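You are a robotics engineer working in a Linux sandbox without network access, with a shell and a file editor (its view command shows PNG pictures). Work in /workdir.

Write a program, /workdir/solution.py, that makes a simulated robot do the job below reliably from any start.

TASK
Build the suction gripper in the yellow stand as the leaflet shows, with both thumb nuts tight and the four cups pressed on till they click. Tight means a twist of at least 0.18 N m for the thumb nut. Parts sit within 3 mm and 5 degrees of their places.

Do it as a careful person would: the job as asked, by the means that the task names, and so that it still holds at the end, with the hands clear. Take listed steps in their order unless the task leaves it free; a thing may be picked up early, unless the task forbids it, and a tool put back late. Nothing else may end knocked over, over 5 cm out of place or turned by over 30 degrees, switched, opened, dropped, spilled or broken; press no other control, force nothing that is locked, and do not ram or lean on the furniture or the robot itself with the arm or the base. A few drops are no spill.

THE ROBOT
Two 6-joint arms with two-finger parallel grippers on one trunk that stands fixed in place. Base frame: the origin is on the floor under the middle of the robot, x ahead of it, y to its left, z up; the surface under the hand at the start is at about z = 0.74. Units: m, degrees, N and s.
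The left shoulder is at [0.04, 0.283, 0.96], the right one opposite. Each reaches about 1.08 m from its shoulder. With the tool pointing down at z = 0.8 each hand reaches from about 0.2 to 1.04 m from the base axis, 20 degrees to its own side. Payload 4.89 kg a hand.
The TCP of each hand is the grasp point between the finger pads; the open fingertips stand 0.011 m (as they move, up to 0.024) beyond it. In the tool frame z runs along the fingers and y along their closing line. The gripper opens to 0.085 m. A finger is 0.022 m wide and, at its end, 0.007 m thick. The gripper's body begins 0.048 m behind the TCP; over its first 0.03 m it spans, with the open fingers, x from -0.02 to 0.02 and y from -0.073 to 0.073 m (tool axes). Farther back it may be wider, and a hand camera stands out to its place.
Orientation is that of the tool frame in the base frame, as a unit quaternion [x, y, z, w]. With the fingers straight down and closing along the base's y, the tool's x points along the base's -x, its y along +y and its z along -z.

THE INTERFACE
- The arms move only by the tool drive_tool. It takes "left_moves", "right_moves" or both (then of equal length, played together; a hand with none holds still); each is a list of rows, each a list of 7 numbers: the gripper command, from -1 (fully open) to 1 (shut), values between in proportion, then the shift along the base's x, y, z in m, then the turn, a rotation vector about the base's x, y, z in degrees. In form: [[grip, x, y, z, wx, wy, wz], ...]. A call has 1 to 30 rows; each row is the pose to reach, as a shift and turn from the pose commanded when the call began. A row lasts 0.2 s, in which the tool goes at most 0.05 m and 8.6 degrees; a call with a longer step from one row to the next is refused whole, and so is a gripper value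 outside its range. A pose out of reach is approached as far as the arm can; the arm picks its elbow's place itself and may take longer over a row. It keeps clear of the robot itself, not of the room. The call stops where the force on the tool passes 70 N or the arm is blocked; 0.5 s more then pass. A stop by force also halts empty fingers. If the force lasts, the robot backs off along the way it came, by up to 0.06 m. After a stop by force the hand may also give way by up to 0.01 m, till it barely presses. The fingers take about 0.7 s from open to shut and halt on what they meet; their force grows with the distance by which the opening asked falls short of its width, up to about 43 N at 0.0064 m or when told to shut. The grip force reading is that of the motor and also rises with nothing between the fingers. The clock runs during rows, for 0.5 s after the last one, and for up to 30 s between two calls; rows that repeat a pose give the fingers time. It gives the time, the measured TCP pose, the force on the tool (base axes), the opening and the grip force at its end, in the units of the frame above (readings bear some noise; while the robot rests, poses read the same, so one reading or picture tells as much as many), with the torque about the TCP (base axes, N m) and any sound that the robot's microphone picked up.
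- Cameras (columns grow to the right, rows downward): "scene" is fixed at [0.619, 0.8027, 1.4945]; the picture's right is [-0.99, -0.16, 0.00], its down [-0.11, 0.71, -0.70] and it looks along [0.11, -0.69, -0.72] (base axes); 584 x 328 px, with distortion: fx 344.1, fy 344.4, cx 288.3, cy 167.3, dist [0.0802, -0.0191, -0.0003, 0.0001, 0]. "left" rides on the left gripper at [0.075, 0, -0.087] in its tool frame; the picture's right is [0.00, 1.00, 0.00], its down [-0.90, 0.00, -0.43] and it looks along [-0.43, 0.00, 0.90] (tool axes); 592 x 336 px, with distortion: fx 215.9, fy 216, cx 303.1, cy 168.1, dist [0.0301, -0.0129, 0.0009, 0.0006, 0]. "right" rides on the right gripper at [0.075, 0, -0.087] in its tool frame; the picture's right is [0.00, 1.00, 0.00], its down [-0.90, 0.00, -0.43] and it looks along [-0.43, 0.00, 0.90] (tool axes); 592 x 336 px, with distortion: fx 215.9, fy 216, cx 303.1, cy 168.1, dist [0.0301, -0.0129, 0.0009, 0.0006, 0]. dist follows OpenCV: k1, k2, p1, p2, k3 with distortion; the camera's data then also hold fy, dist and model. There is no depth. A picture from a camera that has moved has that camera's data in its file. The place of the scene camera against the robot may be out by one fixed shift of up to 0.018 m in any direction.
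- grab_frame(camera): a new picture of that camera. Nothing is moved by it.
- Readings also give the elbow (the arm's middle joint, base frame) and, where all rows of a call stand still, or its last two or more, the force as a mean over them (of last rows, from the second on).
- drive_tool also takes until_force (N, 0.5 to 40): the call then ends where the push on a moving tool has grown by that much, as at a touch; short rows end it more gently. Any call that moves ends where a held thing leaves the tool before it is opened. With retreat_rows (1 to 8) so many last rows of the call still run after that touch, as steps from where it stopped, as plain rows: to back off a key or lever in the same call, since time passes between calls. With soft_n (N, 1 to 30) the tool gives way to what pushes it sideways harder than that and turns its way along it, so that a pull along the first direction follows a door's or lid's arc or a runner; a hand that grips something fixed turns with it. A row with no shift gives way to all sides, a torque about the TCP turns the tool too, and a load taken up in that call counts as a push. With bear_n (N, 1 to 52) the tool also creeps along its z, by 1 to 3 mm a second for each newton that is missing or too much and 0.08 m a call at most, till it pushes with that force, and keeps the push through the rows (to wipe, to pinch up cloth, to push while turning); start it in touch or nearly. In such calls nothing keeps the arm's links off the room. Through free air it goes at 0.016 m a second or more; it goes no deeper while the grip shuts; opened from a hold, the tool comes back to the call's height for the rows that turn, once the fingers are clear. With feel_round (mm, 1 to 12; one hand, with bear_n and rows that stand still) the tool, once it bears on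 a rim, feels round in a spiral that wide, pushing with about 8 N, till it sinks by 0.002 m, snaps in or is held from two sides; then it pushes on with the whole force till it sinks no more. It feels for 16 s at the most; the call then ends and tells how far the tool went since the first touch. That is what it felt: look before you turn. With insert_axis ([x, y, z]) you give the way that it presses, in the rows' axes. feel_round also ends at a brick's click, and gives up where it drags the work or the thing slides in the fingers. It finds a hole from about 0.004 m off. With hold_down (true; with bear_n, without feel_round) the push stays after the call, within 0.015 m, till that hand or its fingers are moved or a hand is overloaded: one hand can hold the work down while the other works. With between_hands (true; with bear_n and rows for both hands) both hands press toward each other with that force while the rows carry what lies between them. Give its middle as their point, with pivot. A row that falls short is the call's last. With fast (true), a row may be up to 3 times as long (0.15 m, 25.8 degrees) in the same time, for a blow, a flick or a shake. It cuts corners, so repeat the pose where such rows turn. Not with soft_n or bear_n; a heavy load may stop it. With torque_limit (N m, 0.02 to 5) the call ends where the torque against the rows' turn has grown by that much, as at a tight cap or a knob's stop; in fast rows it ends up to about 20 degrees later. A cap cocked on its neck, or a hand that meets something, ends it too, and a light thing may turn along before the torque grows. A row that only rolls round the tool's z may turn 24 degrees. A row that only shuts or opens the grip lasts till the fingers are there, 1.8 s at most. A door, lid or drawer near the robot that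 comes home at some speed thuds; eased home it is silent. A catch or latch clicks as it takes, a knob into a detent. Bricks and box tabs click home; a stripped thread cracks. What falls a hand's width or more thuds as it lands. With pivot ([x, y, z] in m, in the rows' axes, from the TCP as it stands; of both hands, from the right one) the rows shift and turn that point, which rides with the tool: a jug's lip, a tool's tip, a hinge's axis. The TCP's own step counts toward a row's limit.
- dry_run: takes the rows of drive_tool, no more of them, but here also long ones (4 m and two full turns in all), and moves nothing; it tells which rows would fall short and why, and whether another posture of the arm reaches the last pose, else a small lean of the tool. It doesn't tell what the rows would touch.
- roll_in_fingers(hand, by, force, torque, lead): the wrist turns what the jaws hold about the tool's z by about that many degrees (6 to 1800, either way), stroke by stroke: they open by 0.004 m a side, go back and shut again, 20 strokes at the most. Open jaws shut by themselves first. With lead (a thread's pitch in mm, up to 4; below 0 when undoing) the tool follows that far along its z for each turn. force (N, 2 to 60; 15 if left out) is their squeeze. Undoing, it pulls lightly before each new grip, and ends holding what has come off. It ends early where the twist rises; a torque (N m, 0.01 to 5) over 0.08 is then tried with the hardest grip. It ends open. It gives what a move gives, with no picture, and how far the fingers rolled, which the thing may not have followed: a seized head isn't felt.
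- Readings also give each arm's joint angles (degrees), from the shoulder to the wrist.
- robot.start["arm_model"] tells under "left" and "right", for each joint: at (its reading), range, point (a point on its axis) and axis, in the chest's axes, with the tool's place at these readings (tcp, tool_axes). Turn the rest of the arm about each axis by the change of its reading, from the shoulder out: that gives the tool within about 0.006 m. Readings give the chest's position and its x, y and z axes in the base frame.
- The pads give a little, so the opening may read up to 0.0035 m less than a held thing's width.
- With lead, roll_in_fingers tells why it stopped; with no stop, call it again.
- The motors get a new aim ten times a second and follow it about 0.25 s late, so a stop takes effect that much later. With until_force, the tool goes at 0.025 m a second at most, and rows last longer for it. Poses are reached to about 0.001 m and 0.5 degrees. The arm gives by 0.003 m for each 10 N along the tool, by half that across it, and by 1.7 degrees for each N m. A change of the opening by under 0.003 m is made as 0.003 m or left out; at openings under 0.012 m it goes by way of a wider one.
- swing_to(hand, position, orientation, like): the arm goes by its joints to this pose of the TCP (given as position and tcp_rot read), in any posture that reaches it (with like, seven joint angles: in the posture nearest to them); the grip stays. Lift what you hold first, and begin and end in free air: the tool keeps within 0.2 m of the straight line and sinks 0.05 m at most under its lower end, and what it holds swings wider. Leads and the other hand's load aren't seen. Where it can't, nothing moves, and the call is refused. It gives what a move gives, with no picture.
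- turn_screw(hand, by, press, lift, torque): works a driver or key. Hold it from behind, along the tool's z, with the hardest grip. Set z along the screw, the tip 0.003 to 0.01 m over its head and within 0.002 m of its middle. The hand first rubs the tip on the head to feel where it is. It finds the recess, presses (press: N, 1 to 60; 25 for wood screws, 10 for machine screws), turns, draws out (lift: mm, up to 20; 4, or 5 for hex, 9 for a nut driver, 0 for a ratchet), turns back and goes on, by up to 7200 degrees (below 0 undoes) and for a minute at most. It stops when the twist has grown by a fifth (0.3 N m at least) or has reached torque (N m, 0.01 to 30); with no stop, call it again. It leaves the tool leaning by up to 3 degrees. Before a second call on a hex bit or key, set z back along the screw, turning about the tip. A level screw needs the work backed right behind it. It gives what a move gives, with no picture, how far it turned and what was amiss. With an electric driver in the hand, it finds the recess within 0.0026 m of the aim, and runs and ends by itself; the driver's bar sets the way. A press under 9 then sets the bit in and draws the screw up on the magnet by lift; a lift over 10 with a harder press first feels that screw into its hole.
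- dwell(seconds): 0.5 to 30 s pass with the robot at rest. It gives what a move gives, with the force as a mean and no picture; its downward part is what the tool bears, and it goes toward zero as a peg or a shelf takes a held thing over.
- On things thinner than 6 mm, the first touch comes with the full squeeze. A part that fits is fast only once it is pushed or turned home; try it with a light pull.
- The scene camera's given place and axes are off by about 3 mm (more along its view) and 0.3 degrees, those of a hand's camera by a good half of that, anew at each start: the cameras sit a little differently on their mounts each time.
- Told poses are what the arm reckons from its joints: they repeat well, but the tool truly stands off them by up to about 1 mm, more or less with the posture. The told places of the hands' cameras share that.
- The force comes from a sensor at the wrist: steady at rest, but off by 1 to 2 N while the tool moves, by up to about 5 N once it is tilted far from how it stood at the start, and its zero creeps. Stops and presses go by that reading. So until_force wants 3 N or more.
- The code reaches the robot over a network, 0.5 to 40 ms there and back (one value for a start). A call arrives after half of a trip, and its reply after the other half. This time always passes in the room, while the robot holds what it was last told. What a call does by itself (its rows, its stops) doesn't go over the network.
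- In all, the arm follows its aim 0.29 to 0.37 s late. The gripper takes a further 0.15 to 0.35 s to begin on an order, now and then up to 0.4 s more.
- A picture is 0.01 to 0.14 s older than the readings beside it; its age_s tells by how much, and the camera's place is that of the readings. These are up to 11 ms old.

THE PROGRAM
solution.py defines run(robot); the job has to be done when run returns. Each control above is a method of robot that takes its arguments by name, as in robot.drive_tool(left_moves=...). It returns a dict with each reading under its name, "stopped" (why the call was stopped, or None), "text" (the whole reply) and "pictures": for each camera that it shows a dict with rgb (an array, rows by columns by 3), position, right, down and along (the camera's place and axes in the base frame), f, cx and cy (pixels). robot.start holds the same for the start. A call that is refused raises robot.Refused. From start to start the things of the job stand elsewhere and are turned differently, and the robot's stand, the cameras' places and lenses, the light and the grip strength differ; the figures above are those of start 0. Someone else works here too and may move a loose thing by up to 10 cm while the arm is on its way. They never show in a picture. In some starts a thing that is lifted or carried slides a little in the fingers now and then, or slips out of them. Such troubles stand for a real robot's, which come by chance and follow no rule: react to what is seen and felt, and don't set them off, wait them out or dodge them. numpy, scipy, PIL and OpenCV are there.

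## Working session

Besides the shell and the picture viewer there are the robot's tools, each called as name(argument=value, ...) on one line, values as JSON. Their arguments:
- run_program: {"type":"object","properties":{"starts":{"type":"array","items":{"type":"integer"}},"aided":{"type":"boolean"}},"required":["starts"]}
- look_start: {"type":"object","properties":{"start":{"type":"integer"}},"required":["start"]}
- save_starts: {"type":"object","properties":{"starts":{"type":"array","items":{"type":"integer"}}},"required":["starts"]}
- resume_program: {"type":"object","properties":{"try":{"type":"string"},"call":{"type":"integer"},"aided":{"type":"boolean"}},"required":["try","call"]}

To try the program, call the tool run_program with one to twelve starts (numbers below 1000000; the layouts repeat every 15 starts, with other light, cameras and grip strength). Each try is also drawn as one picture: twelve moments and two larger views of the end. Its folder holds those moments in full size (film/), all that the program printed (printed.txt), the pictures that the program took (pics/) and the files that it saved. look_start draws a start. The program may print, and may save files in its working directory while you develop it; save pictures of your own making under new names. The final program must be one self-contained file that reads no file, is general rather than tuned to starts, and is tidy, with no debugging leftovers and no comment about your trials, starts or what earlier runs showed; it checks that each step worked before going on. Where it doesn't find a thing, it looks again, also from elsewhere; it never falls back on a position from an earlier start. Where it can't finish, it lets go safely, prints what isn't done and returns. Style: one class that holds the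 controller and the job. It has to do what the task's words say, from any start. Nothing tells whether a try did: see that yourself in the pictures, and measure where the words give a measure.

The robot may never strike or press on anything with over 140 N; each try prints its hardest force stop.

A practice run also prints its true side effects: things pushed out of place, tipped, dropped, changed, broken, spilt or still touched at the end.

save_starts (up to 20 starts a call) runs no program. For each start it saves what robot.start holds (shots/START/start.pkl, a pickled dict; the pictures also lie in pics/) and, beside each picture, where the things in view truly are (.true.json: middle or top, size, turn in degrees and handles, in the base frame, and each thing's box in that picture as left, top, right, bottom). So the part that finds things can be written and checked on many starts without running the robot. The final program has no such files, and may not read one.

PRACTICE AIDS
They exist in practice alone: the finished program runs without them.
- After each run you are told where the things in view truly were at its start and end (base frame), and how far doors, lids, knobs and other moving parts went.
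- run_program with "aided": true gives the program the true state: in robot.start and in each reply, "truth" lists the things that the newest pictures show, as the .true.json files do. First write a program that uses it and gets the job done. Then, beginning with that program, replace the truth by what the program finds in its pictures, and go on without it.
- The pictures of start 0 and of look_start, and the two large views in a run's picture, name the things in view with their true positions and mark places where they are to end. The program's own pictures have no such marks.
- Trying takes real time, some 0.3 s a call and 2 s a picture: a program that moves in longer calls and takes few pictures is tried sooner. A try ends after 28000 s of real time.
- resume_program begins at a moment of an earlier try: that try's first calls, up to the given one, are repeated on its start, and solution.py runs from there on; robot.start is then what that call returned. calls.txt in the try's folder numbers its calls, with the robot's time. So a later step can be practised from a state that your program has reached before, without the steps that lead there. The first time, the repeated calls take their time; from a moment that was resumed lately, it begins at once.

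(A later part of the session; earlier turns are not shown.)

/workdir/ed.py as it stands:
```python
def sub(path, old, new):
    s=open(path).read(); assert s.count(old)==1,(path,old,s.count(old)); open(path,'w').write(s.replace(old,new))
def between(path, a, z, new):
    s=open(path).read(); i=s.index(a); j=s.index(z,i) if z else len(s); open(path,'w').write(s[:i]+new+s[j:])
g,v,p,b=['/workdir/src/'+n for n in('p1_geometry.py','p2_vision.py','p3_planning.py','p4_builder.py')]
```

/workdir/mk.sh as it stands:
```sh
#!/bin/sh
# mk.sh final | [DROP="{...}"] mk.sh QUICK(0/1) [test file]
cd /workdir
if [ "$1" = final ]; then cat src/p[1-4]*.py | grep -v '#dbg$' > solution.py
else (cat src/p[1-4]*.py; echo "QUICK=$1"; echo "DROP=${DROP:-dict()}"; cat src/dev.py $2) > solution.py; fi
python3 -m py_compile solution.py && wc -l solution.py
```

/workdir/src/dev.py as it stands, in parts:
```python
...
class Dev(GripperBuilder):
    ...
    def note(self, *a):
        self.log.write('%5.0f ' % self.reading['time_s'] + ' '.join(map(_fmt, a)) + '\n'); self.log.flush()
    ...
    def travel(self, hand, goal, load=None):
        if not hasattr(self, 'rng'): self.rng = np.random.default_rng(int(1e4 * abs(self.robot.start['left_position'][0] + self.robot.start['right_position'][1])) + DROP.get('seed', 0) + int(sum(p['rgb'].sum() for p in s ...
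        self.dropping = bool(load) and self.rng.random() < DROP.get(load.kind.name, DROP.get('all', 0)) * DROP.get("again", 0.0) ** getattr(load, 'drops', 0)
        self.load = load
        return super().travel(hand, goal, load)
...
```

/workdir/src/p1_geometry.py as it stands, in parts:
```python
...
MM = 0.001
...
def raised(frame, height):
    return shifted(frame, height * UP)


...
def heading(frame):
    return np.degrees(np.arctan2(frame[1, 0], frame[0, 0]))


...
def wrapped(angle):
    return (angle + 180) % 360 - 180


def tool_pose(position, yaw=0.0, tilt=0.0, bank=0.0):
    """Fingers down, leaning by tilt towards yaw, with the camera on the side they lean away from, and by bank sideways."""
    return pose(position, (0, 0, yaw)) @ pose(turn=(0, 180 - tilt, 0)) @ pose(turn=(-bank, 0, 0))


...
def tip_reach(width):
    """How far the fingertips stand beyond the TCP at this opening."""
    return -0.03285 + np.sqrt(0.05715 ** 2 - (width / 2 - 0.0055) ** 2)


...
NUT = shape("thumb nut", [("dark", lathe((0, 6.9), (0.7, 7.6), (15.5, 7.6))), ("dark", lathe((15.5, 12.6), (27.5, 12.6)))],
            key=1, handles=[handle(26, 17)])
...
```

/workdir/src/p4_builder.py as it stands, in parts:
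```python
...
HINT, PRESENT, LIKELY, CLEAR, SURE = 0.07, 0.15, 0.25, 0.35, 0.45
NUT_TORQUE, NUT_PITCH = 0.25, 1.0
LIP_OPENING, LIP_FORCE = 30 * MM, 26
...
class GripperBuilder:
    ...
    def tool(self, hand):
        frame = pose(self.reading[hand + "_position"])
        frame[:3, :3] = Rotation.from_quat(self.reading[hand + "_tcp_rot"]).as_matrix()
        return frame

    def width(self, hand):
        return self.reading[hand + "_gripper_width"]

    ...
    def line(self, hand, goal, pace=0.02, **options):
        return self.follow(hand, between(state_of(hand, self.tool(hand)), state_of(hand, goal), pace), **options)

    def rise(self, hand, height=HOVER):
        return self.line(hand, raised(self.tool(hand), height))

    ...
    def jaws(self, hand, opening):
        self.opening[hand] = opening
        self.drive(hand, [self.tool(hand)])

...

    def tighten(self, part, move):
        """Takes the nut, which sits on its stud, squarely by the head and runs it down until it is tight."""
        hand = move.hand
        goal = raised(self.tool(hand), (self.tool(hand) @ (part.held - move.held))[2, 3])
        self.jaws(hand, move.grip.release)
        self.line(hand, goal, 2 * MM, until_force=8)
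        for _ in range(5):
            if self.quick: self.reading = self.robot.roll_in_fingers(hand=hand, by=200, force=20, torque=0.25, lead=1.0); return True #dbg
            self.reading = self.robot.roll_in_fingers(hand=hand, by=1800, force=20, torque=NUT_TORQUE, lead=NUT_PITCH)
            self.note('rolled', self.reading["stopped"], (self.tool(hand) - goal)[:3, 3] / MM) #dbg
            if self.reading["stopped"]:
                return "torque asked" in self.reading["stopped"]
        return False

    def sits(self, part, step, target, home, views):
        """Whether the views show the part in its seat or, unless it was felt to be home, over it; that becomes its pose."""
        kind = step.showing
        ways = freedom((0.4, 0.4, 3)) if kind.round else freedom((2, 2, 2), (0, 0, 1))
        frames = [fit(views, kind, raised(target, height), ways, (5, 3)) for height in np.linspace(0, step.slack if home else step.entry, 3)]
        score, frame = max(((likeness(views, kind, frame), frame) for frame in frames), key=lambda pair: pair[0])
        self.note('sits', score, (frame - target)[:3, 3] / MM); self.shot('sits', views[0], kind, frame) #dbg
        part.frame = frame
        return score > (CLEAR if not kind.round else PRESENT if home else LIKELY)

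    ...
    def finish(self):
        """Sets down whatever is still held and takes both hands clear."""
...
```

View /workdir/pics/a.png

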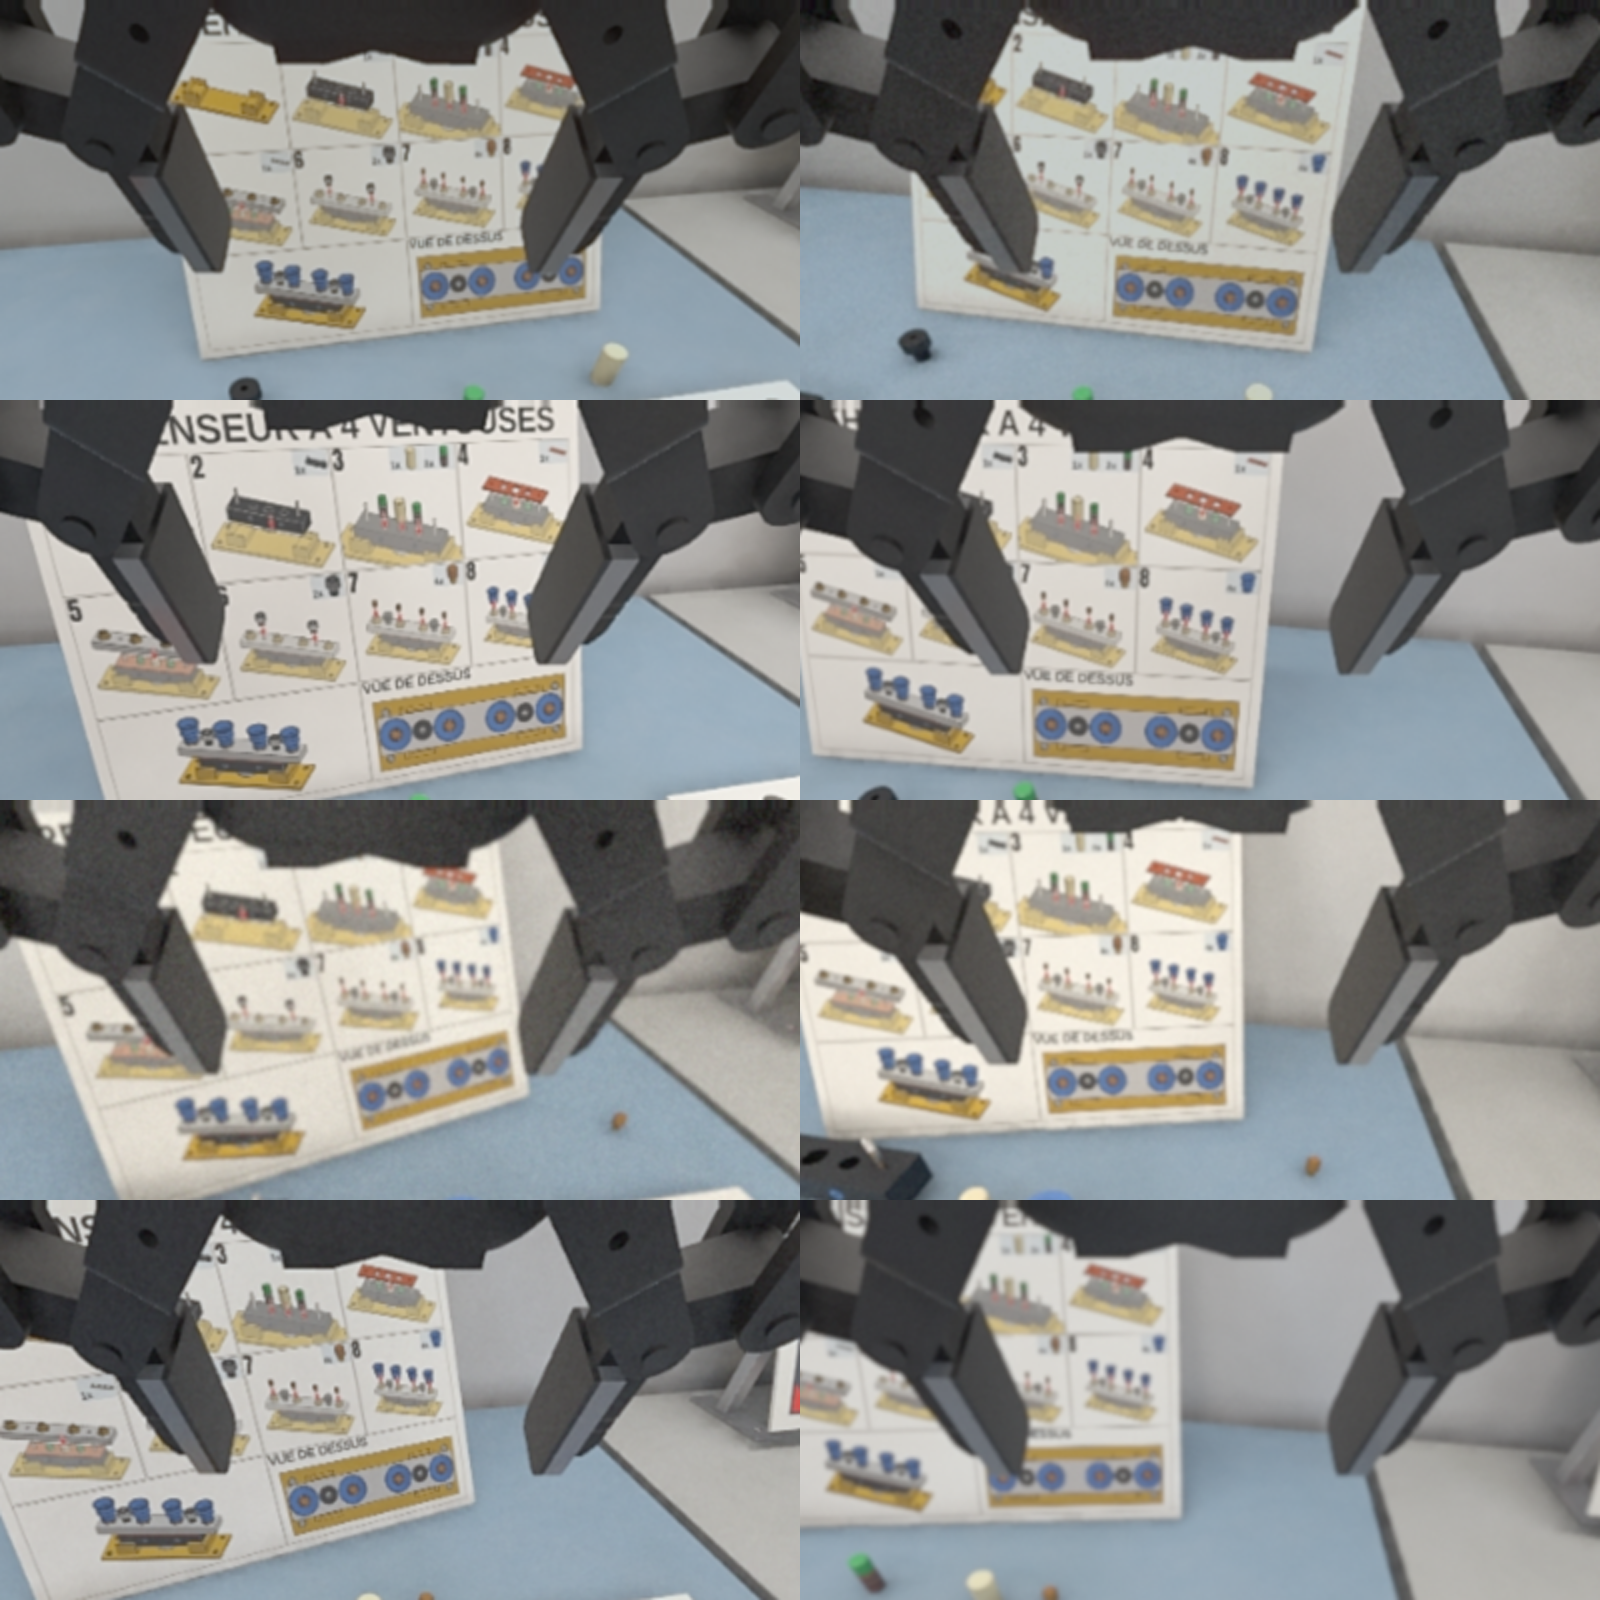

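```bash
cd /workdir && grep -v found runs/039_start300/log.txt | awk '$1>=640 && $1<=660' | cut -c1-150; grep -nE " (64[0-9]|65[0-2])\.[0-9]+" runs/039_start300/calls.txt | cut -c1-100; python3 res.py runs/039_start300 648; cat >> tests/resume.py <<'E'
_T=TEST
def TEST(b):
    def work():
        for nut in [t for t in b.built if t.kind is NUT]:
            hand='left'; b.opening[hand]=0.04
            goal=tool_pose(nut.frame[:3,3]+(0,0,0.017+tip_reach(0.024)),0)
            b.travel(hand,raised(goal,0.04)); b.line(hand,goal,0.005,until_force=8); b.jaws(hand,0.0)
            r=b.robot.dwell(seconds=1); t0=np.array(r[hand+'_ft_torque']); y0=heading(b.tool(hand)); print('nut',nut.frame[:3,3].round(3),'width',b.width(hand))
            out=[]
            for k in range(8):
                b.reading=b.robot.drive_tool(**{hand+'_moves':[[1,0,0,0,0,0,-1.0]]*4})
                t=np.array(b.reading[hand+'_ft_torque'])-t0; out.append((round(float(wrapped(heading(b.tool(hand))-y0)),1),round(float(t[2]),3)))
                if abs(t[2])>0.2: break
            print(out)
            b.jaws(hand,0.04); b.rise(hand)
        b.finish()
    b.work=work; _T(b)
E
./mk.sh 0 tests/resume.py
```

```text
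  643 rolled the twist at the wrist rose to the torque asked for [-0.1 0.7 -6.0]
  646 sits 0.92 [-0.1 0.8 -1.7]
  646 PLAN strainer final left 17.3 (0.937 0.158 0.776 30 10_0)>(0.850 0.209 0.856 90 10_0)
  650 sight 0.63 [-1.4 -0.0 0.2] [0.1 0.0 0.5]
  653 hover 0.83 [0.2 -0.6] 0.00
  659 grip 12.8 37.3 [-0.6 0.1 -0.5]
  659 held 0.17 [-0.5 0.2 -0.5]
185:185 643.4 s roll_in_fingers
186:186 644.7 s drive_tool
187:187 646.2 s drive_tool
188:188 646.2 s grab_frame
189:189 649.9 s drive_tool
190:190 649.9 s grab_frame
[] 649.9
1566 solution.py
```

resume_program(try="039_start300", call=187)

```text
start 300: the program ran to its end; ended at 696 s after 30 calls; force stops 0; side effects: none; picture: runs/040_start300/film.png
truly, at the start (base frame, m): ejector housing middle [0.906, 0.318, 0.777], turned 86.0 degrees; ejector cartridge middle [0.963, 0.034, 0.759], turned 144.0 degrees; ejector cartridge middle [0.721, -0.079, 0.759], turned 118.0 degrees; silencer middle [0.987, -0.103, 0.759], turned -165.0 degrees; gasket middle [0.783, 0.418, 0.756], turned -96.0 degrees; cup bar middle [0.717, 0.091, 0.756], turned 89.0 degrees; bronze strainer middle [0.789, -0.291, 0.75], turned 144.0 degrees; bronze strainer middle [0.939, 0.159, 0.75], turned 27.0 degrees; bronze strainer middle [0.679, -0.147, 0.75], turned 10.0 degrees; bronze strainer middle [0.867, -0.044, 0.75], turned 15.0 degrees; thumb nut middle [0.904, 0.486, 0.753], turned -138.0 degrees; thumb nut middle [1.008, 0.217, 0.753], turned 132.0 degrees; bellows cup middle [0.638, 0.125, 0.76], turned 144.0 degrees; bellows cup middle [0.656, -0.066, 0.76], turned -85.0 degrees; bellows cup middle [0.787, -0.083, 0.76], turned 50.0 degrees; bellows cup middle [0.764, -0.188, 0.76], turned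 -42.0 degrees
truly, at the end (base frame, m): ejector housing middle [0.85, 0.109, 0.789], turned 90.0 degrees; ejector cartridge middle [0.85, 0.075, 0.787], turned 118.0 degrees; gasket middle [0.85, 0.109, 0.794], turned -90.0 degrees; cup bar middle [0.85, 0.109, 0.812], turned 90.0 degrees; bronze strainer middle [0.789, -0.291, 0.75], turned 144.0 degrees; bronze strainer middle [0.939, 0.159, 0.75], turned 27.0 degrees; bronze strainer middle [0.679, -0.147, 0.75], turned 10.0 degrees; bronze strainer middle [0.867, -0.044, 0.75], turned 15.0 degrees; thumb nut middle [0.85, 0.177, 0.827], turned -171.0 degrees; thumb nut middle [0.85, 0.041, 0.827], turned 101.0 degrees; bellows cup middle [0.638, 0.125, 0.76], turned 144.0 degrees; bellows cup middle [0.656, -0.066, 0.76], turned -85.0 degrees; bellows cup middle [0.787, -0.083, 0.76], turned 50.0 degrees; bellows cup middle [0.764, -0.188, 0.76], turned -42.0 degrees; gasket rest middle [0.784, 0.418, 0.747], turned -96.0 degrees; orange plug middle [0.695, 0.702, 0.747], turned 171.0 degrees
nut [0.85  0.176 0.814] width 0.0256
[(-1.1, 0.03), (-2.2, -0.02), (-3.1, 0.1), (-3.9, 0.05), (-4.7, 0.15), (-5.6, 0.14), (-6.9, 0.12), (-7.7, 0.19)]
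nut [0.85  0.041 0.814] width 0.0252
[(-0.7, 0.13), (-1.5, 0.2), (-2.9, 0.14), (-3.6, 0.08), (-4.7, 0.11), (-5.4, 0.18), (-6.8, 0.11), (-7.5, 0.2)]
```

```bash
cd /workdir && sed -n '178,187p' runs/039_start300/calls.txt; cat > tests/twist.py <<'E'
def TEST(b):
    hand='right' if b.reading['right_position'][2]<0.95 else 'left'; R=b.robot
    def nut():
        r=R.grab_frame(camera=hand); T=[o for o in r['truth'] if 'nut' in str(o.get('name'))] if isinstance(r['truth'],list) else r['truth']
        p=b.tool(hand)[:3,3]
        try: o=min(T,key=lambda o:np.linalg.norm(np.array(o['centre'])-p)); return round(o['yaw'],1),round(o['centre'][2],4)
        except Exception: return str(T)[:300]
    print(hand,nut())
    for L in (0.06,0.1,0.14,0.18,0.2,0.25,0.25,0.3,0.35,0.45):
        b.reading=R.roll_in_fingers(hand=hand,by=1800,force=20,torque=L,lead=1.0)
        print(L,nut(),b.reading['text'][:150].replace('\n',' '))
E
./mk.sh 0 tests/twist.py
```

```text
178 466.4 s drive_tool
179 467.5 s drive_tool
180 469.6 s drive_tool
181 470.9 s drive_tool
182 472.0 s drive_tool
183 539.8 s roll_in_fingers
184 605.1 s roll_in_fingers
185 643.4 s roll_in_fingers
186 644.7 s drive_tool
187 646.2 s drive_tool
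1544 solution.py
```

resume_program(try="039_start300", call=184, aided=true)

```text
start 300: the program ran to its end; ended at 792 s after 21 calls; force stops 0; side effects: none; picture: runs/041_start300/film.png
truly, at the start (base frame, m): ejector housing middle [0.906, 0.318, 0.777], turned 86.0 degrees; ejector cartridge middle [0.963, 0.034, 0.759], turned 144.0 degrees; ejector cartridge middle [0.721, -0.079, 0.759], turned 118.0 degrees; silencer middle [0.987, -0.103, 0.759], turned -165.0 degrees; gasket middle [0.783, 0.418, 0.756], turned -96.0 degrees; cup bar middle [0.717, 0.091, 0.756], turned 89.0 degrees; bronze strainer middle [0.789, -0.291, 0.75], turned 144.0 degrees; bronze strainer middle [0.939, 0.159, 0.75], turned 27.0 degrees; bronze strainer middle [0.679, -0.147, 0.75], turned 10.0 degrees; bronze strainer middle [0.867, -0.044, 0.75], turned 15.0 degrees; thumb nut middle [0.904, 0.486, 0.753], turned -138.0 degrees; thumb nut middle [1.008, 0.217, 0.753], turned 132.0 degrees; bellows cup middle [0.638, 0.125, 0.76], turned 144.0 degrees; bellows cup middle [0.656, -0.066, 0.76], turned -85.0 degrees; bellows cup middle [0.787, -0.083, 0.76], turned 50.0 degrees; bellows cup middle [0.764, -0.188, 0.76], turned -42.0 degrees
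truly, at the end (base frame, m): ejector housing middle [0.85, 0.11, 0.789], turned 90.0 degrees; gasket middle [0.85, 0.109, 0.794], turned -90.0 degrees; cup bar middle [0.85, 0.109, 0.812], turned 90.0 degrees; bronze strainer middle [0.789, -0.291, 0.75], turned 144.0 degrees; bronze strainer middle [0.679, -0.147, 0.75], turned 10.0 degrees; bronze strainer middle [0.867, -0.044, 0.75], turned 15.0 degrees; thumb nut middle [0.85, 0.178, 0.827], turned -171.0 degrees; thumb nut middle [0.85, 0.042, 0.827], turned 92.0 degrees; bellows cup middle [0.638, 0.125, 0.76], turned 144.0 degrees; bellows cup middle [0.656, -0.066, 0.76], turned -85.0 degrees; bellows cup middle [0.787, -0.083, 0.76], turned 50.0 degrees; bellows cup middle [0.764, -0.188, 0.76], turned -42.0 degrees; white parts block middle [0.89, -0.165, 0.749], turned -90.0 degrees; leaflet middle [1.172, 0.056, 0.873], turned -89.0 degrees; gasket rest middle [0.784, 0.418, 0.747], turned -96.0 degrees
left (-20.0, 0.828)
0.06 (119.0, 0.827) time_s: 641.2 left_position: [0.8496, 0.0412, 0.8553] left_tcp_rot: [0.151, 0.988, 0.001, -0.002] left_ft_force: [0.5, -0.6, 0.1] left_mean force: [0.
0.1 (117.0, 0.827) time_s: 653.9 left_position: [0.8496, 0.0413, 0.8554] left_tcp_rot: [0.153, 0.988, 0.001, -0.002] left_ft_force: [0.4, 0.2, -0.1] left_mean force: [0.
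0.14 (115.0, 0.827) time_s: 666.7 left_position: [0.8496, 0.0413, 0.8555] left_tcp_rot: [0.165, 0.986, 0.001, -0.002] left_ft_force: [0.4, -0.5, 0.2] left_mean force: [0.
0.18 (113.0, 0.827) time_s: 680.1 left_position: [0.8495, 0.0413, 0.8555] left_tcp_rot: [0.191, 0.982, 0.002, -0.003] left_ft_force: [0.6, -0.5, 0.1] left_mean force: [0.
0.2 (110.0, 0.827) time_s: 693.0 left_position: [0.8496, 0.0413, 0.8556] left_tcp_rot: [0.217, 0.976, 0.001, -0.002] left_ft_force: [0.3, -0.2, 0.5] left_mean force: [0.
0.25 (102.0, 0.827) time_s: 706.3 left_position: [0.8496, 0.0413, 0.8555] left_tcp_rot: [0.275, 0.962, 0.001, -0.003] left_ft_force: [0.2, 0.6, 0.3] left_mean force: [0.2
0.25 (97.0, 0.827) time_s: 719.1 left_position: [0.8495, 0.0413, 0.8556] left_tcp_rot: [0.33, 0.944, 0.001, -0.003] left_ft_force: [0.6, 0.1, 0.9] left_mean force: [0.72
0.3 (95.0, 0.827) time_s: 732.4 left_position: [0.8495, 0.0413, 0.8555] left_tcp_rot: [0.362, 0.932, 0.001, -0.003] left_ft_force: [0.1, -0.2, 0.4] left_mean force: [0.
0.35 (95.0, 0.827) time_s: 745.2 left_position: [0.8495, 0.0413, 0.8555] left_tcp_rot: [0.377, 0.926, 0.002, -0.003] left_ft_force: [0.5, 0.1, 1.0] left_mean force: [0.4
0.45 (92.0, 0.827) time_s: 791.9 left_position: [0.8495, 0.0415, 0.8538] left_tcp_rot: [0.958, 0.288, 0.003, -0.002] left_ft_force: [0.1, -0.3, 0.8] left_mean force: [0.
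```

```bash
cd /workdir && cat > tests/twist.py <<'E'
def TEST(b):
    hand='left'; R=b.robot
    def nut():
        r=R.grab_frame(camera=hand); T=[o for o in r['truth'] if 'nut' in str(o.get('name'))]
        p=b.tool(hand)[:3,3]
        o=min(T,key=lambda o:np.linalg.norm(np.array(o['centre'])-p)); return o['yaw']
    def tq(n=6):
        v=[R.dwell(seconds=0.5)[hand+'_ft_torque'][2] for _ in range(n)]; return np.array(v)
    b.reading=R.roll_in_fingers(hand=hand,by=120,force=20,torque=0.06,lead=1.0); print(nut(),b.reading['stopped']); print(b.reading['text'][:1500])
    z=tq(); print('free',z)
    b.jaws(hand,0.0); y0=heading(b.tool(hand)); print('shut',tq(),b.reading[hand+'_gripper_force'],nut())
    for k in range(20):
        b.reading=R.drive_tool(**{hand+'_moves':[[1,0,0,0,0,0,-a] for a in (1,2,3,4,4)]})
        print(round(float(wrapped(heading(b.tool(hand))-y0)),1),nut(),b.reading[hand+'_ft_torque'][2],tq(4),b.reading['stopped'])
E
./mk.sh 0 tests/twist.py
```

```text
1547 solution.py
```

resume_program(try="039_start300", call=184, aided=true)

```text
start 300: the program ran to its end; ended at 749 s after 136 calls; force stops 0; side effects: grip nut is still touched; picture: runs/042_start300/film.png
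truly, at the start (base frame, m): ejector housing middle [0.906, 0.318, 0.777], turned 86.0 degrees; ejector cartridge middle [0.963, 0.034, 0.759], turned 144.0 degrees; ejector cartridge middle [0.721, -0.079, 0.759], turned 118.0 degrees; silencer middle [0.987, -0.103, 0.759], turned -165.0 degrees; gasket middle [0.783, 0.418, 0.756], turned -96.0 degrees; cup bar middle [0.717, 0.091, 0.756], turned 89.0 degrees; bronze strainer middle [0.789, -0.291, 0.75], turned 144.0 degrees; bronze strainer middle [0.939, 0.159, 0.75], turned 27.0 degrees; bronze strainer middle [0.679, -0.147, 0.75], turned 10.0 degrees; bronze strainer middle [0.867, -0.044, 0.75], turned 15.0 degrees; thumb nut middle [0.904, 0.486, 0.753], turned -138.0 degrees; thumb nut middle [1.008, 0.217, 0.753], turned 132.0 degrees; bellows cup middle [0.638, 0.125, 0.76], turned 144.0 degrees; bellows cup middle [0.656, -0.066, 0.76], turned -85.0 degrees; bellows cup middle [0.787, -0.083, 0.76], turned 50.0 degrees; bellows cup middle [0.764, -0.188, 0.76], turned -42.0 degrees
truly, at the end (base frame, m): ejector housing middle [0.848, 0.097, 0.818], turned 90.0 degrees; gasket middle [0.848, 0.095, 0.822], turned -90.0 degrees; cup bar middle [0.847, 0.089, 0.84], turned 90.0 degrees; bronze strainer middle [0.789, -0.291, 0.75], turned 144.0 degrees; bronze strainer middle [0.939, 0.159, 0.75], turned 27.0 degrees; bronze strainer middle [0.679, -0.147, 0.75], turned 10.0 degrees; bronze strainer middle [0.867, -0.044, 0.75], turned 15.0 degrees; thumb nut middle [0.846, 0.148, 0.877], turned -172.0 degrees; thumb nut middle [0.846, 0.02, 0.83], turned -179.0 degrees; bellows cup middle [0.638, 0.125, 0.76], turned 144.0 degrees; bellows cup middle [0.656, -0.066, 0.76], turned -85.0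 degrees; bellows cup middle [0.787, -0.083, 0.76], turned 50.0 degrees; bellows cup middle [0.764, -0.188, 0.76], turned -42.0 degrees; white parts block middle [0.89, -0.165, 0.749], turned -90.0 degrees; leaflet middle [1.172, 0.056, 0.873], turned -89.0 degrees; gasket rest middle [0.784, 0.418, 0.747], turned -96.0 degrees
-139.0 None
time_s: 622.6
left_position: [0.8502, 0.0408, 0.8553]
left_tcp_rot: [0.99, 0.142, 0.001, 0.0]
left_ft_force: [0.7, -0.1, 0.4]
left_mean force: [0.59, -0.15, 0.32]
left_ft_torque: [0.0, 0.1, -0.01]
left_gripper_width: 0.0388
left_gripper_force: 0.1
left_joint angles: [16.9, 62.8, 0.0, 35.5, 98.4, 90.1, -146.8]
left_elbow: [0.4198, 0.3041, 1.1541]
right_position: [0.5805, -0.4501, 1.0492]
right_tcp_rot: [-0.001, 1.0, 0.003, 0.001]
right_ft_force: [-0.7, -0.6, 0.0]
right_mean force: [-0.59, -0.53, -0.11]
right_ft_torque: [0.07, -0.12, 0.02]
right_gripper_width: 0.0852
right_gripper_force: 0.2
right_joint angles: [-18.4, 3.1, 0.0, 100.7, 103.8, 89.7, -18.4]
right_elbow: [0.0841, -0.4198, 1.3839]
chest position: [-0.0001, -0.0001, 0.9599]
chest axes: [[1.0, 0.0, 0.0], [0.0, 1.0, 0.0], [0.0, 0.0, 1.0]]
fingers rolled: 120.0
strokes: 2
free [-0.01  0.   -0.01 -0.01 -0.01 -0.01]
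shut [ 0.   -0.01  0.    0.    0.    0.01] 37.0 -139.0
-4.3 -144.0 0.02 [0.01 0.01 0.02 0.02] None
-7.9 -148.0 0.02 [0.02 0.01 0.01 0.01] None
-12.2 -152.0 0.02 [0.01 0.01 0.02 0.01] None
-16.0 -156.0 0.02 [0.01 0.01 0.01 0.01] None
-20.2 -160.0 0.01 [0.01 0.01 0.02 0.01] None
-24.1 -164.0 0.02 [0.01 0.02 0.01 0.02] None
-28.3 -168.0 0.02 [0.01 0.01 0.01 0.02] None
-28.6 -168.0 0.01 [0.02 0.01 0.01 0.01] None
-28.8 -169.0 0.02 [ 0.01 -0.01  0.   -0.01] None
-29.1 -169.0 0.02 [0.02 0.02 0.02 0.01] None
-29.4 -170.0 0.01 [0.01 0.   0.02 0.01] None
-29.8 -171.0 0.0 [0.   0.   0.   0.01] None
-29.9 -171.0 0.01 [0.01 0.   0.   0.  ] None
-30.2 -173.0 -0.01 [-0.01 -0.01 -0.01 -0.01] None
-30.5 -174.0 -0.01 [-0.02 -0.02 -0.02 -0.02] None
-31.0 -176.0 -0.02 [-0.02 -0.02 -0.01 -0.03] None
-31.2 -177.0 -0.04 [-0.04 -0.03 -0.04 -0.04] None
-31.6 -177.0 -0.02 [-0.03 -0.03 -0.02 -0.04] None
-31.8 -178.0 -0.04 [-0.03 -0.04 -0.05 -0.05] None
-32.2 -179.0 -0.09 [-0.08 -0.09 -0.08 -0.07] None
```

```bash
cd /workdir && python3 - <<'E'
s=open('tests/twist.py').read()
s=s.replace("by=120,force=20,torque=0.06,lead=1.0); print(nut(),b.reading['stopped']); print(b.reading['text'][:1500])","by=205,force=20,torque=0.06,lead=1.0); print(nut(),b.reading['stopped']); b.opening[hand]=0.04; b.line(hand,tool_pose(b.tool(hand)[:3,3],40))")
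s=s.replace("(1,2,3,4,4)","(1,2,3,3)").replace("range(20)","range(22)").replace("tq(4),b.reading['stopped'])","tq(3),b.reading[hand+'_ft_force'])")
s+="    b.jaws(hand,0.04); b.rise(hand)\n"
open('tests/twist.py','w').write(s)
E
./mk.sh 0 tests/twist.py
```

```text
1548 solution.py
```

resume_program(try="039_start300", call=184, aided=true)

```text
start 300: the program ran to its end; ended at 755 s after 129 calls; force stops 0; side effects: none; picture: runs/043_start300/film.png
truly, at the start (base frame, m): ejector housing middle [0.906, 0.318, 0.777], turned 86.0 degrees; ejector cartridge middle [0.963, 0.034, 0.759], turned 144.0 degrees; ejector cartridge middle [0.721, -0.079, 0.759], turned 118.0 degrees; silencer middle [0.987, -0.103, 0.759], turned -165.0 degrees; gasket middle [0.783, 0.418, 0.756], turned -96.0 degrees; cup bar middle [0.717, 0.091, 0.756], turned 89.0 degrees; bronze strainer middle [0.789, -0.291, 0.75], turned 144.0 degrees; bronze strainer middle [0.939, 0.159, 0.75], turned 27.0 degrees; bronze strainer middle [0.679, -0.147, 0.75], turned 10.0 degrees; bronze strainer middle [0.867, -0.044, 0.75], turned 15.0 degrees; thumb nut middle [0.904, 0.486, 0.753], turned -138.0 degrees; thumb nut middle [1.008, 0.217, 0.753], turned 132.0 degrees; bellows cup middle [0.638, 0.125, 0.76], turned 144.0 degrees; bellows cup middle [0.656, -0.066, 0.76], turned -85.0 degrees; bellows cup middle [0.787, -0.083, 0.76], turned 50.0 degrees; bellows cup middle [0.764, -0.188, 0.76], turned -42.0 degrees
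truly, at the end (base frame, m): ejector housing middle [0.85, 0.109, 0.789], turned 90.0 degrees; gasket middle [0.85, 0.109, 0.794], turned -90.0 degrees; cup bar middle [0.85, 0.109, 0.812], turned 90.0 degrees; bronze strainer middle [0.789, -0.291, 0.75], turned 144.0 degrees; bronze strainer middle [0.939, 0.159, 0.75], turned 27.0 degrees; bronze strainer middle [0.679, -0.147, 0.75], turned 10.0 degrees; bronze strainer middle [0.867, -0.044, 0.75], turned 15.0 degrees; thumb nut middle [0.85, 0.177, 0.827], turned -171.0 degrees; thumb nut middle [0.85, 0.041, 0.827], turned 94.0 degrees; bellows cup middle [0.638, 0.125, 0.76], turned 144.0 degrees; bellows cup middle [0.656, -0.066, 0.76], turned -85.0 degrees; bellows cup middle [0.787, -0.083, 0.76], turned 50.0 degrees; bellows cup middle [0.764, -0.188, 0.76], turned -42.0 degrees; white parts block middle [0.89, -0.165, 0.749], turned -90.0 degrees; leaflet middle [1.172, 0.056, 0.873], turned -89.0 degrees; gasket rest middle [0.784, 0.418, 0.747], turned -96.0 degrees
135.0 None
free [-0.02 -0.02 -0.02 -0.02 -0.02 -0.01]
shut [0.02 0.02 0.01 0.02 0.   0.  ] 36.9 135.0
-3.0 132.0 0.04 [0.02 0.02 0.01] [0.3, -0.4, 0.4]
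-5.8 130.0 0.05 [0.03 0.01 0.02] [0.4, -0.1, 0.2]
-9.1 126.0 0.06 [0.02 0.02 0.01] [1.1, 0.7, 0.9]
-12.0 123.0 0.06 [0.02 0.02 0.01] [1.0, -1.3, 0.2]
-15.2 123.0 0.06 [0.03 0.02 0.02] [0.8, 0.0, -0.2]
-18.0 122.0 -0.02 [-0.05 -0.04 -0.05] [0.7, -0.5, 0.0]
-21.0 122.0 0.1 [ 0.05  0.01 -0.03] [1.4, 0.0, 0.6]
-23.8 120.0 0.11 [0.02 0.03 0.01] [0.7, -0.4, 0.5]
-27.0 117.0 0.11 [0.05 0.04 0.04] [0.6, 0.3, 0.8]
-29.9 115.0 0.13 [0.06 0.04 0.04] [1.4, 0.2, 0.4]
-32.8 112.0 0.12 [ 0.01  0.01 -0.02] [0.2, 0.1, 0.7]
-35.9 110.0 0.12 [0.06 0.04 0.02] [0.5, 0.3, 0.1]
-38.5 108.0 0.18 [0.1  0.05 0.04] [0.7, 0.9, 1.3]
-41.6 105.0 0.15 [0.14 0.06 0.05] [0.1, 0.5, 0.9]
-44.5 103.0 0.28 [0.13 0.11 0.04] [0.5, 0.8, 0.7]
-47.6 100.0 0.3 [0.17 0.13 0.09] [0.1, -0.7, 0.6]
-50.7 98.0 0.33 [0.19 0.13 0.12] [0.6, 0.0, 0.4]
-53.8 96.0 0.21 [0.18 0.17 0.11] [-0.3, 0.4, 0.0]
-56.5 95.0 0.26 [0.17 0.14 0.15] [0.7, -0.2, 0.7]
-59.5 95.0 0.2 [0.18 0.13 0.11] [-0.1, -0.7, 0.4]
-62.8 94.0 0.23 [0.08 0.06 0.05] [0.5, -0.2, 0.1]
-65.6 94.0 0.22 [0.11 0.07 0.04] [0.8, 0.5, 0.4]
```

```bash
cd /workdir && cat > tests/twist.py <<'E'
def TEST(b):
    hand='left'; R=b.robot
    def nut():
        r=R.grab_frame(camera=hand); T=[o for o in r['truth'] if 'nut' in str(o.get('name'))]
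        p=b.tool(hand)[:3,3]
        o=min(T,key=lambda o:np.linalg.norm(np.array(o['centre'])-p)); return o['yaw']
    print(nut(), b.reading['left_joint angles'][-1])
    for by,L in ((20,0.33),(20,0.33),(20,0.45),(20,0.6),(200,0.6)):
        b.reading=R.roll_in_fingers(hand=hand,by=by,force=20,torque=L,lead=1.0)
        print(by,L,nut(),b.reading['time_s'],b.reading['stopped'],b.reading['left_joint angles'][-1],b.reading['text'].split('chest axes')[1][50:].replace('\n',' '))
    b.jaws(hand,0.04); b.rise(hand)
E
./mk.sh 0 tests/twist.py; grep -h " grip " runs/039_start*/log.txt | awk '$3>25 && $3<26.5 {print $4}' | sort -n | tr '\n' ' '
```

```text
1544 solution.py
16.8 17 17.7 17.8 17.8 19.7 19.9 20.1 20.4 20.4 20.4 23.5 23.8 24 24.1 24.1 24.6 24.6 24.9 25.1 25.1 26.2 26.5 26.6 26.7 28.7 28.7 29.2 29.4 31.7 36.1 39.2 39.8 39.8 
```

resume_program(try="039_start300", call=185, aided=true)

```text
start 300: the program ran to its end; ended at 719 s after 13 calls; force stops 0; side effects: none; picture: runs/044_start300/film.png
truly, at the start (base frame, m): ejector housing middle [0.906, 0.318, 0.777], turned 86.0 degrees; ejector cartridge middle [0.963, 0.034, 0.759], turned 144.0 degrees; ejector cartridge middle [0.721, -0.079, 0.759], turned 118.0 degrees; silencer middle [0.987, -0.103, 0.759], turned -165.0 degrees; gasket middle [0.783, 0.418, 0.756], turned -96.0 degrees; cup bar middle [0.717, 0.091, 0.756], turned 89.0 degrees; bronze strainer middle [0.789, -0.291, 0.75], turned 144.0 degrees; bronze strainer middle [0.939, 0.159, 0.75], turned 27.0 degrees; bronze strainer middle [0.679, -0.147, 0.75], turned 10.0 degrees; bronze strainer middle [0.867, -0.044, 0.75], turned 15.0 degrees; thumb nut middle [0.904, 0.486, 0.753], turned -138.0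 degrees; thumb nut middle [1.008, 0.217, 0.753], turned 132.0 degrees; bellows cup middle [0.638, 0.125, 0.76], turned 144.0 degrees; bellows cup middle [0.656, -0.066, 0.76], turned -85.0 degrees; bellows cup middle [0.787, -0.083, 0.76], turned 50.0 degrees; bellows cup middle [0.764, -0.188, 0.76], turned -42.0 degrees
truly, at the end (base frame, m): ejector housing middle [0.85, 0.11, 0.789], turned 90.0 degrees; gasket middle [0.85, 0.109, 0.794], turned -90.0 degrees; cup bar middle [0.85, 0.109, 0.812], turned 90.0 degrees; bronze strainer middle [0.789, -0.291, 0.75], turned 144.0 degrees; bronze strainer middle [0.939, 0.159, 0.75], turned 27.0 degrees; bronze strainer middle [0.679, -0.147, 0.75], turned 10.0 degrees; bronze strainer middle [0.867, -0.044, 0.75], turned 15.0 degrees; thumb nut middle [0.85, 0.178, 0.827], turned -171.0 degrees; thumb nut middle [0.85, 0.042, 0.827], turned 92.0 degrees; bellows cup middle [0.638, 0.125, 0.76], turned 144.0 degrees; bellows cup middle [0.656, -0.066, 0.76], turned -85.0 degrees; bellows cup middle [0.787, -0.083, 0.76], turned 50.0 degrees; bellows cup middle [0.764, -0.188, 0.76], turned -42.0 degrees; white parts block middle [0.89, -0.165, 0.749], turned -90.0 degrees; leaflet middle [1.172, 0.056, 0.873], turned -89.0 degrees; gasket rest middle [0.784, 0.418, 0.747], turned -96.0 degrees
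107.0 19.3
20 0.33 95.0 656.4 the twist at the wrist rose to the torque asked for 5.9 0]] fingers rolled: 0.0 strokes: 2 stopped: the twist at the wrist rose to the torque asked for
20 0.33 95.0 670.6 None -16.1 0]] fingers rolled: 20.0 strokes: 2
20 0.45 95.0 676.6 None -36.2 0]] fingers rolled: 20.0 strokes: 1
20 0.6 94.0 682.9 None -56.0 0]] fingers rolled: 20.0 strokes: 1
200 0.6 92.0 716.4 None -77.6 0]] fingers rolled: 200.0 strokes: 5
```

```bash
cd /workdir && for d in runs/039_start* runs/028_start* runs/035_start* runs/03[0-4]_start*; do awk '$2=="grip" && $4>m {m=$4} END {printf "%s ", m}' $d/log.txt; done; echo; grep -h rolled runs/*/log.txt | sed 's/ *[0-9]* rolled //; s/\[.*//' | sort | uniq -c
```

```text
37.3 27.1 33.4 27.2 29.6 29.2 23.8 23.4 40.4 29.6 29.8 41.3 28.8 30.4 21.5 31.3 31 30.5 31.7 45.2 43.8 24.8 35.9 35.6 26 42.3 18.5 35.1 24.3 23.1 31.1 30.2 28.2 22 24.5 15.5 21.3 38.2 27.9 32.6 34.8 35.9 23 
     86 None 
     43 the twist at the wrist rose to the torque asked for 
```

```bash
cd /workdir && grep roll runs/028_start202/calls.txt; grep -E "rolled|thumb nut" runs/028_start202/log.txt | grep -v found | cut -c1-120;  cat > tests/twist.py <<'E'
def TEST(b):
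    hand='right' if b.reading['right_position'][2]<0.95 else 'left'; R=b.robot
    def nut():
        r=R.grab_frame(camera=hand); T=[o for o in r['truth'] if 'nut' in str(o.get('name'))]
        p=b.tool(hand)[:3,3]
        o=min(T,key=lambda o:np.linalg.norm(np.array(o['centre'])-p)); return o['yaw']
    print(nut(), b.reading[hand+'_joint angles'][-1])
    for by,L in ((1800,0.03),(25,0.2),(25,0.25),(25,0.33),(25,0.33),(25,0.2),(25,0.25),(25,0.6)):
        b.reading=R.roll_in_fingers(hand=hand,by=by,force=20,torque=L,lead=1.0)
        print(by,L,nut(),b.reading['time_s'],(b.reading['stopped'] or '')[-20:],b.reading[hand+'_joint angles'][-1],b.reading['text'].split('chest axes')[1][50:90].replace('\n',' '))
    b.jaws(hand,0); print(R.dwell(seconds=1)[hand+'_gripper_force'])
    b.jaws(hand,0.04); b.rise(hand)
E
./mk.sh 0 tests/twist.py
```

```text
193 361.1 s roll_in_fingers
194 423.5 s roll_in_fingers
195 459.1 s roll_in_fingers
213 547.3 s roll_in_fingers
214 611.2 s roll_in_fingers
215 646.5 s roll_in_fingers
  270 PLAN thumb nut final left 19.8 (0.747 0.544 0.781 15 0_0)>(0.849 0.229 0.855 -0 0_0)
  361 rolled None [0.3 -0.4 -1.4]
  424 rolled None [0.9 0.0 -3.7]
  459 rolled the twist at the wrist rose to the torque asked for [1.3 0.0 -4.1]
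  462 PLAN thumb nut final left 19.9 (0.698 0.343 0.781 0 0_0)>(0.849 0.093 0.855 -0 0_0)
  547 rolled None [0.9 -0.1 -1.5]
  611 rolled None [0.6 -0.4 -3.5]
  646 rolled the twist at the wrist rose to the torque asked for [1.1 -0.5 -4.0]
1545 solution.py
```

resume_program(try="028_start202", call=194, aided=true)

```text
start 202: the program ran to its end; ended at 496 s after 21 calls; force stops 0; side effects: none; picture: runs/045_start202/film.png
truly, at the start (base frame, m): ejector housing middle [0.96, 0.266, 0.777], turned 88.0 degrees; ejector cartridge middle [0.72, -0.098, 0.759], turned 84.0 degrees; ejector cartridge middle [0.781, 0.091, 0.759], turned 54.0 degrees; silencer middle [0.944, 0.112, 0.759], turned -15.0 degrees; gasket middle [0.851, 0.438, 0.756], turned -70.0 degrees; cup bar middle [0.72, 0.153, 0.756], turned 92.0 degrees; bronze strainer middle [0.773, 0.133, 0.75], turned 40.0 degrees; bronze strainer middle [0.831, 0.191, 0.758], turned -92.0 degrees; bronze strainer middle [1.049, -0.155, 0.75], turned -105.0 degrees; bronze strainer middle [0.801, -0.006, 0.75], turned -99.0 degrees; thumb nut middle [0.748, 0.544, 0.753], turned -121.0 degrees; thumb nut middle [0.699, 0.343, 0.753], turned 108.0 degrees; bellows cup middle [0.728, -0.046, 0.76], turned -66.0 degrees; bellows cup middle [0.856, -0.253, 0.76], turned 16.0 degrees; bellows cup middle [0.94, 0.05, 0.76], turned 146.0 degrees; bellows cup middle [0.751, -0.183, 0.76], turned 163.0 degrees
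truly, at the end (base frame, m): ejector housing middle [0.85, 0.16, 0.789], turned 90.0 degrees; gasket middle [0.85, 0.16, 0.794], turned -90.0 degrees; cup bar middle [0.85, 0.161, 0.812], turned 90.0 degrees; bronze strainer middle [0.773, 0.133, 0.75], turned 40.0 degrees; bronze strainer middle [0.78, 0.36, 0.75], turned -17.0 degrees; bronze strainer middle [1.049, -0.155, 0.75], turned -105.0 degrees; bronze strainer middle [0.801, -0.006, 0.75], turned -99.0 degrees; thumb nut middle [0.851, 0.228, 0.827], turned -151.0 degrees; thumb nut middle [0.699, 0.343, 0.753], turned 108.0 degrees; bellows cup middle [0.728, -0.046, 0.76], turned -66.0 degrees; bellows cup middle [0.856, -0.253, 0.76], turned 16.0 degrees; bellows cup middle [0.94, 0.05, 0.76], turned 146.0 degrees; bellows cup middle [0.751, -0.183, 0.76], turned 163.0 degrees; gasket rest middle [0.851, 0.438, 0.747], turned -70.0 degrees; leaflet middle [1.157, 0.139, 0.873], turned -76.0 degrees; white parts block middle [0.89, -0.115, 0.749], turned -90.0 degrees
65.0 -156.5
1800 0.03 23.0 448.0 the torque asked for 41.8 0]] fingers rolled: 41.0 strokes: 2 stop
25 0.2 -2.0 454.4  17.2 0]] fingers rolled: 25.0 strokes: 1
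25 0.25 -27.0 460.6  -8.0 0]] fingers rolled: 25.0 strokes: 1
25 0.33 -52.0 466.4  -32.8 0]] fingers rolled: 25.0 strokes: 1
25 0.33 -77.0 472.5  -58.1 0]] fingers rolled: 25.0 strokes: 1
25 0.2 -102.0 478.3  -83.0 0]] fingers rolled: 25.0 strokes: 1
25 0.25 -127.0 484.6  -108.1 0]] fingers rolled: 25.0 strokes: 1
25 0.6 -151.0 490.4  -133.0 0]] fingers rolled: 25.0 strokes: 1
27.1
```

```bash
cd /workdir && sed -i 's/(1800,0.03)/(1800,0.075)/' tests/twist.py && ./mk.sh 0 tests/twist.py
```

```text
1545 solution.py
```

resume_program(try="028_start202", call=194, aided=true)

```text
start 202: the program ran to its end; ended at 549 s after 21 calls; force stops 0; side effects: none; picture: runs/046_start202/film.png
truly, at the start (base frame, m): ejector housing middle [0.96, 0.266, 0.777], turned 88.0 degrees; ejector cartridge middle [0.72, -0.098, 0.759], turned 84.0 degrees; ejector cartridge middle [0.781, 0.091, 0.759], turned 54.0 degrees; silencer middle [0.944, 0.112, 0.759], turned -15.0 degrees; gasket middle [0.851, 0.438, 0.756], turned -70.0 degrees; cup bar middle [0.72, 0.153, 0.756], turned 92.0 degrees; bronze strainer middle [0.773, 0.133, 0.75], turned 40.0 degrees; bronze strainer middle [0.831, 0.191, 0.758], turned -92.0 degrees; bronze strainer middle [1.049, -0.155, 0.75], turned -105.0 degrees; bronze strainer middle [0.801, -0.006, 0.75], turned -99.0 degrees; thumb nut middle [0.748, 0.544, 0.753], turned -121.0 degrees; thumb nut middle [0.699, 0.343, 0.753], turned 108.0 degrees; bellows cup middle [0.728, -0.046, 0.76], turned -66.0 degrees; bellows cup middle [0.856, -0.253, 0.76], turned 16.0 degrees; bellows cup middle [0.94, 0.05, 0.76], turned 146.0 degrees; bellows cup middle [0.751, -0.183, 0.76], turned 163.0 degrees
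truly, at the end (base frame, m): ejector housing middle [0.85, 0.16, 0.789], turned 90.0 degrees; gasket middle [0.85, 0.16, 0.794], turned -90.0 degrees; cup bar middle [0.85, 0.161, 0.812], turned 90.0 degrees; bronze strainer middle [0.773, 0.133, 0.75], turned 40.0 degrees; bronze strainer middle [0.78, 0.36, 0.75], turned -17.0 degrees; bronze strainer middle [1.049, -0.155, 0.75], turned -105.0 degrees; bronze strainer middle [0.801, -0.006, 0.75], turned -99.0 degrees; thumb nut middle [0.85, 0.228, 0.827], turned -165.0 degrees; thumb nut middle [0.699, 0.343, 0.753], turned 108.0 degrees; bellows cup middle [0.728, -0.046, 0.76], turned -66.0 degrees; bellows cup middle [0.856, -0.253, 0.76], turned 16.0 degrees; bellows cup middle [0.94, 0.05, 0.76], turned 146.0 degrees; bellows cup middle [0.751, -0.183, 0.76], turned 163.0 degrees; gasket rest middle [0.851, 0.438, 0.747], turned -70.0 degrees; leaflet middle [1.157, 0.139, 0.873], turned -76.0 degrees; white parts block middle [0.89, -0.115, 0.749], turned -90.0 degrees
65.0 -156.5
1800 0.075 -130.0 458.1 the torque asked for 9.1 0]] fingers rolled: 194.0 strokes: 4 sto
25 0.2 -150.0 471.9 the torque asked for -10.4 0]] fingers rolled: 13.0 strokes: 2 stop
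25 0.25 -158.0 484.6 the torque asked for -18.7 0]] fingers rolled: 1.0 strokes: 2 stopp
25 0.33 -164.0 497.3 the torque asked for -27.3 0]] fingers rolled: 0.0 strokes: 2 stopp
25 0.33 -165.0 511.6  -53.2 0]] fingers rolled: 25.0 strokes: 2
25 0.2 -165.0 524.0 the torque asked for -56.1 0]] fingers rolled: 1.0 strokes: 2 stopp
25 0.25 -165.0 536.1 the torque asked for -57.9 0]] fingers rolled: 1.0 strokes: 2 stopp
25 0.6 -165.0 542.8  -82.7 0]] fingers rolled: 25.0 strokes: 1
27.4
```

```bash
cd /workdir && python3 - <<'E'
from ed import *
sub(b,"NUT_TORQUE, NUT_PITCH = 0.25, 1.0","NUT_SNUG, NUT_FIRM, NUT_PITCH = 0.2, 0.3, 1.0")
between(b,"    def tighten(self","    def sits(self",'''    def twist(self, hand, by, torque):
        """Screws on the nut between the fingers; True if it came to resist with this torque."""
        self.reading = self.robot.roll_in_fingers(hand=hand, by=by, force=20, torque=torque, lead=NUT_PITCH)
        self.note('rolled', by, torque, self.reading["stopped"], self.tool(hand)[2, 3] / MM) #dbg
        return "torque asked" in (self.reading["stopped"] or "")

    def tighten(self, part, move):
        """Takes the nut, which sits on its stud, squarely by the head, runs it down and nips it up.
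        If the fingers slide on it before it is firm, it must at least still be snug."""
        hand = move.hand
        goal = raised(self.tool(hand), (self.tool(hand) @ (part.held - move.held))[2, 3])
        self.jaws(hand, move.grip.release)
        self.line(hand, goal, 2 * MM, until_force=8)
        if self.quick: return not self.twist(hand, 200, NUT_SNUG) #dbg
        snug = any(self.twist(hand, 1800, NUT_SNUG) for _ in range(5))
        return snug and (self.twist(hand, 25, NUT_FIRM) or self.twist(hand, 25, NUT_SNUG))

''')
E
./mk.sh 0
```

```text
1536 solution.py
```

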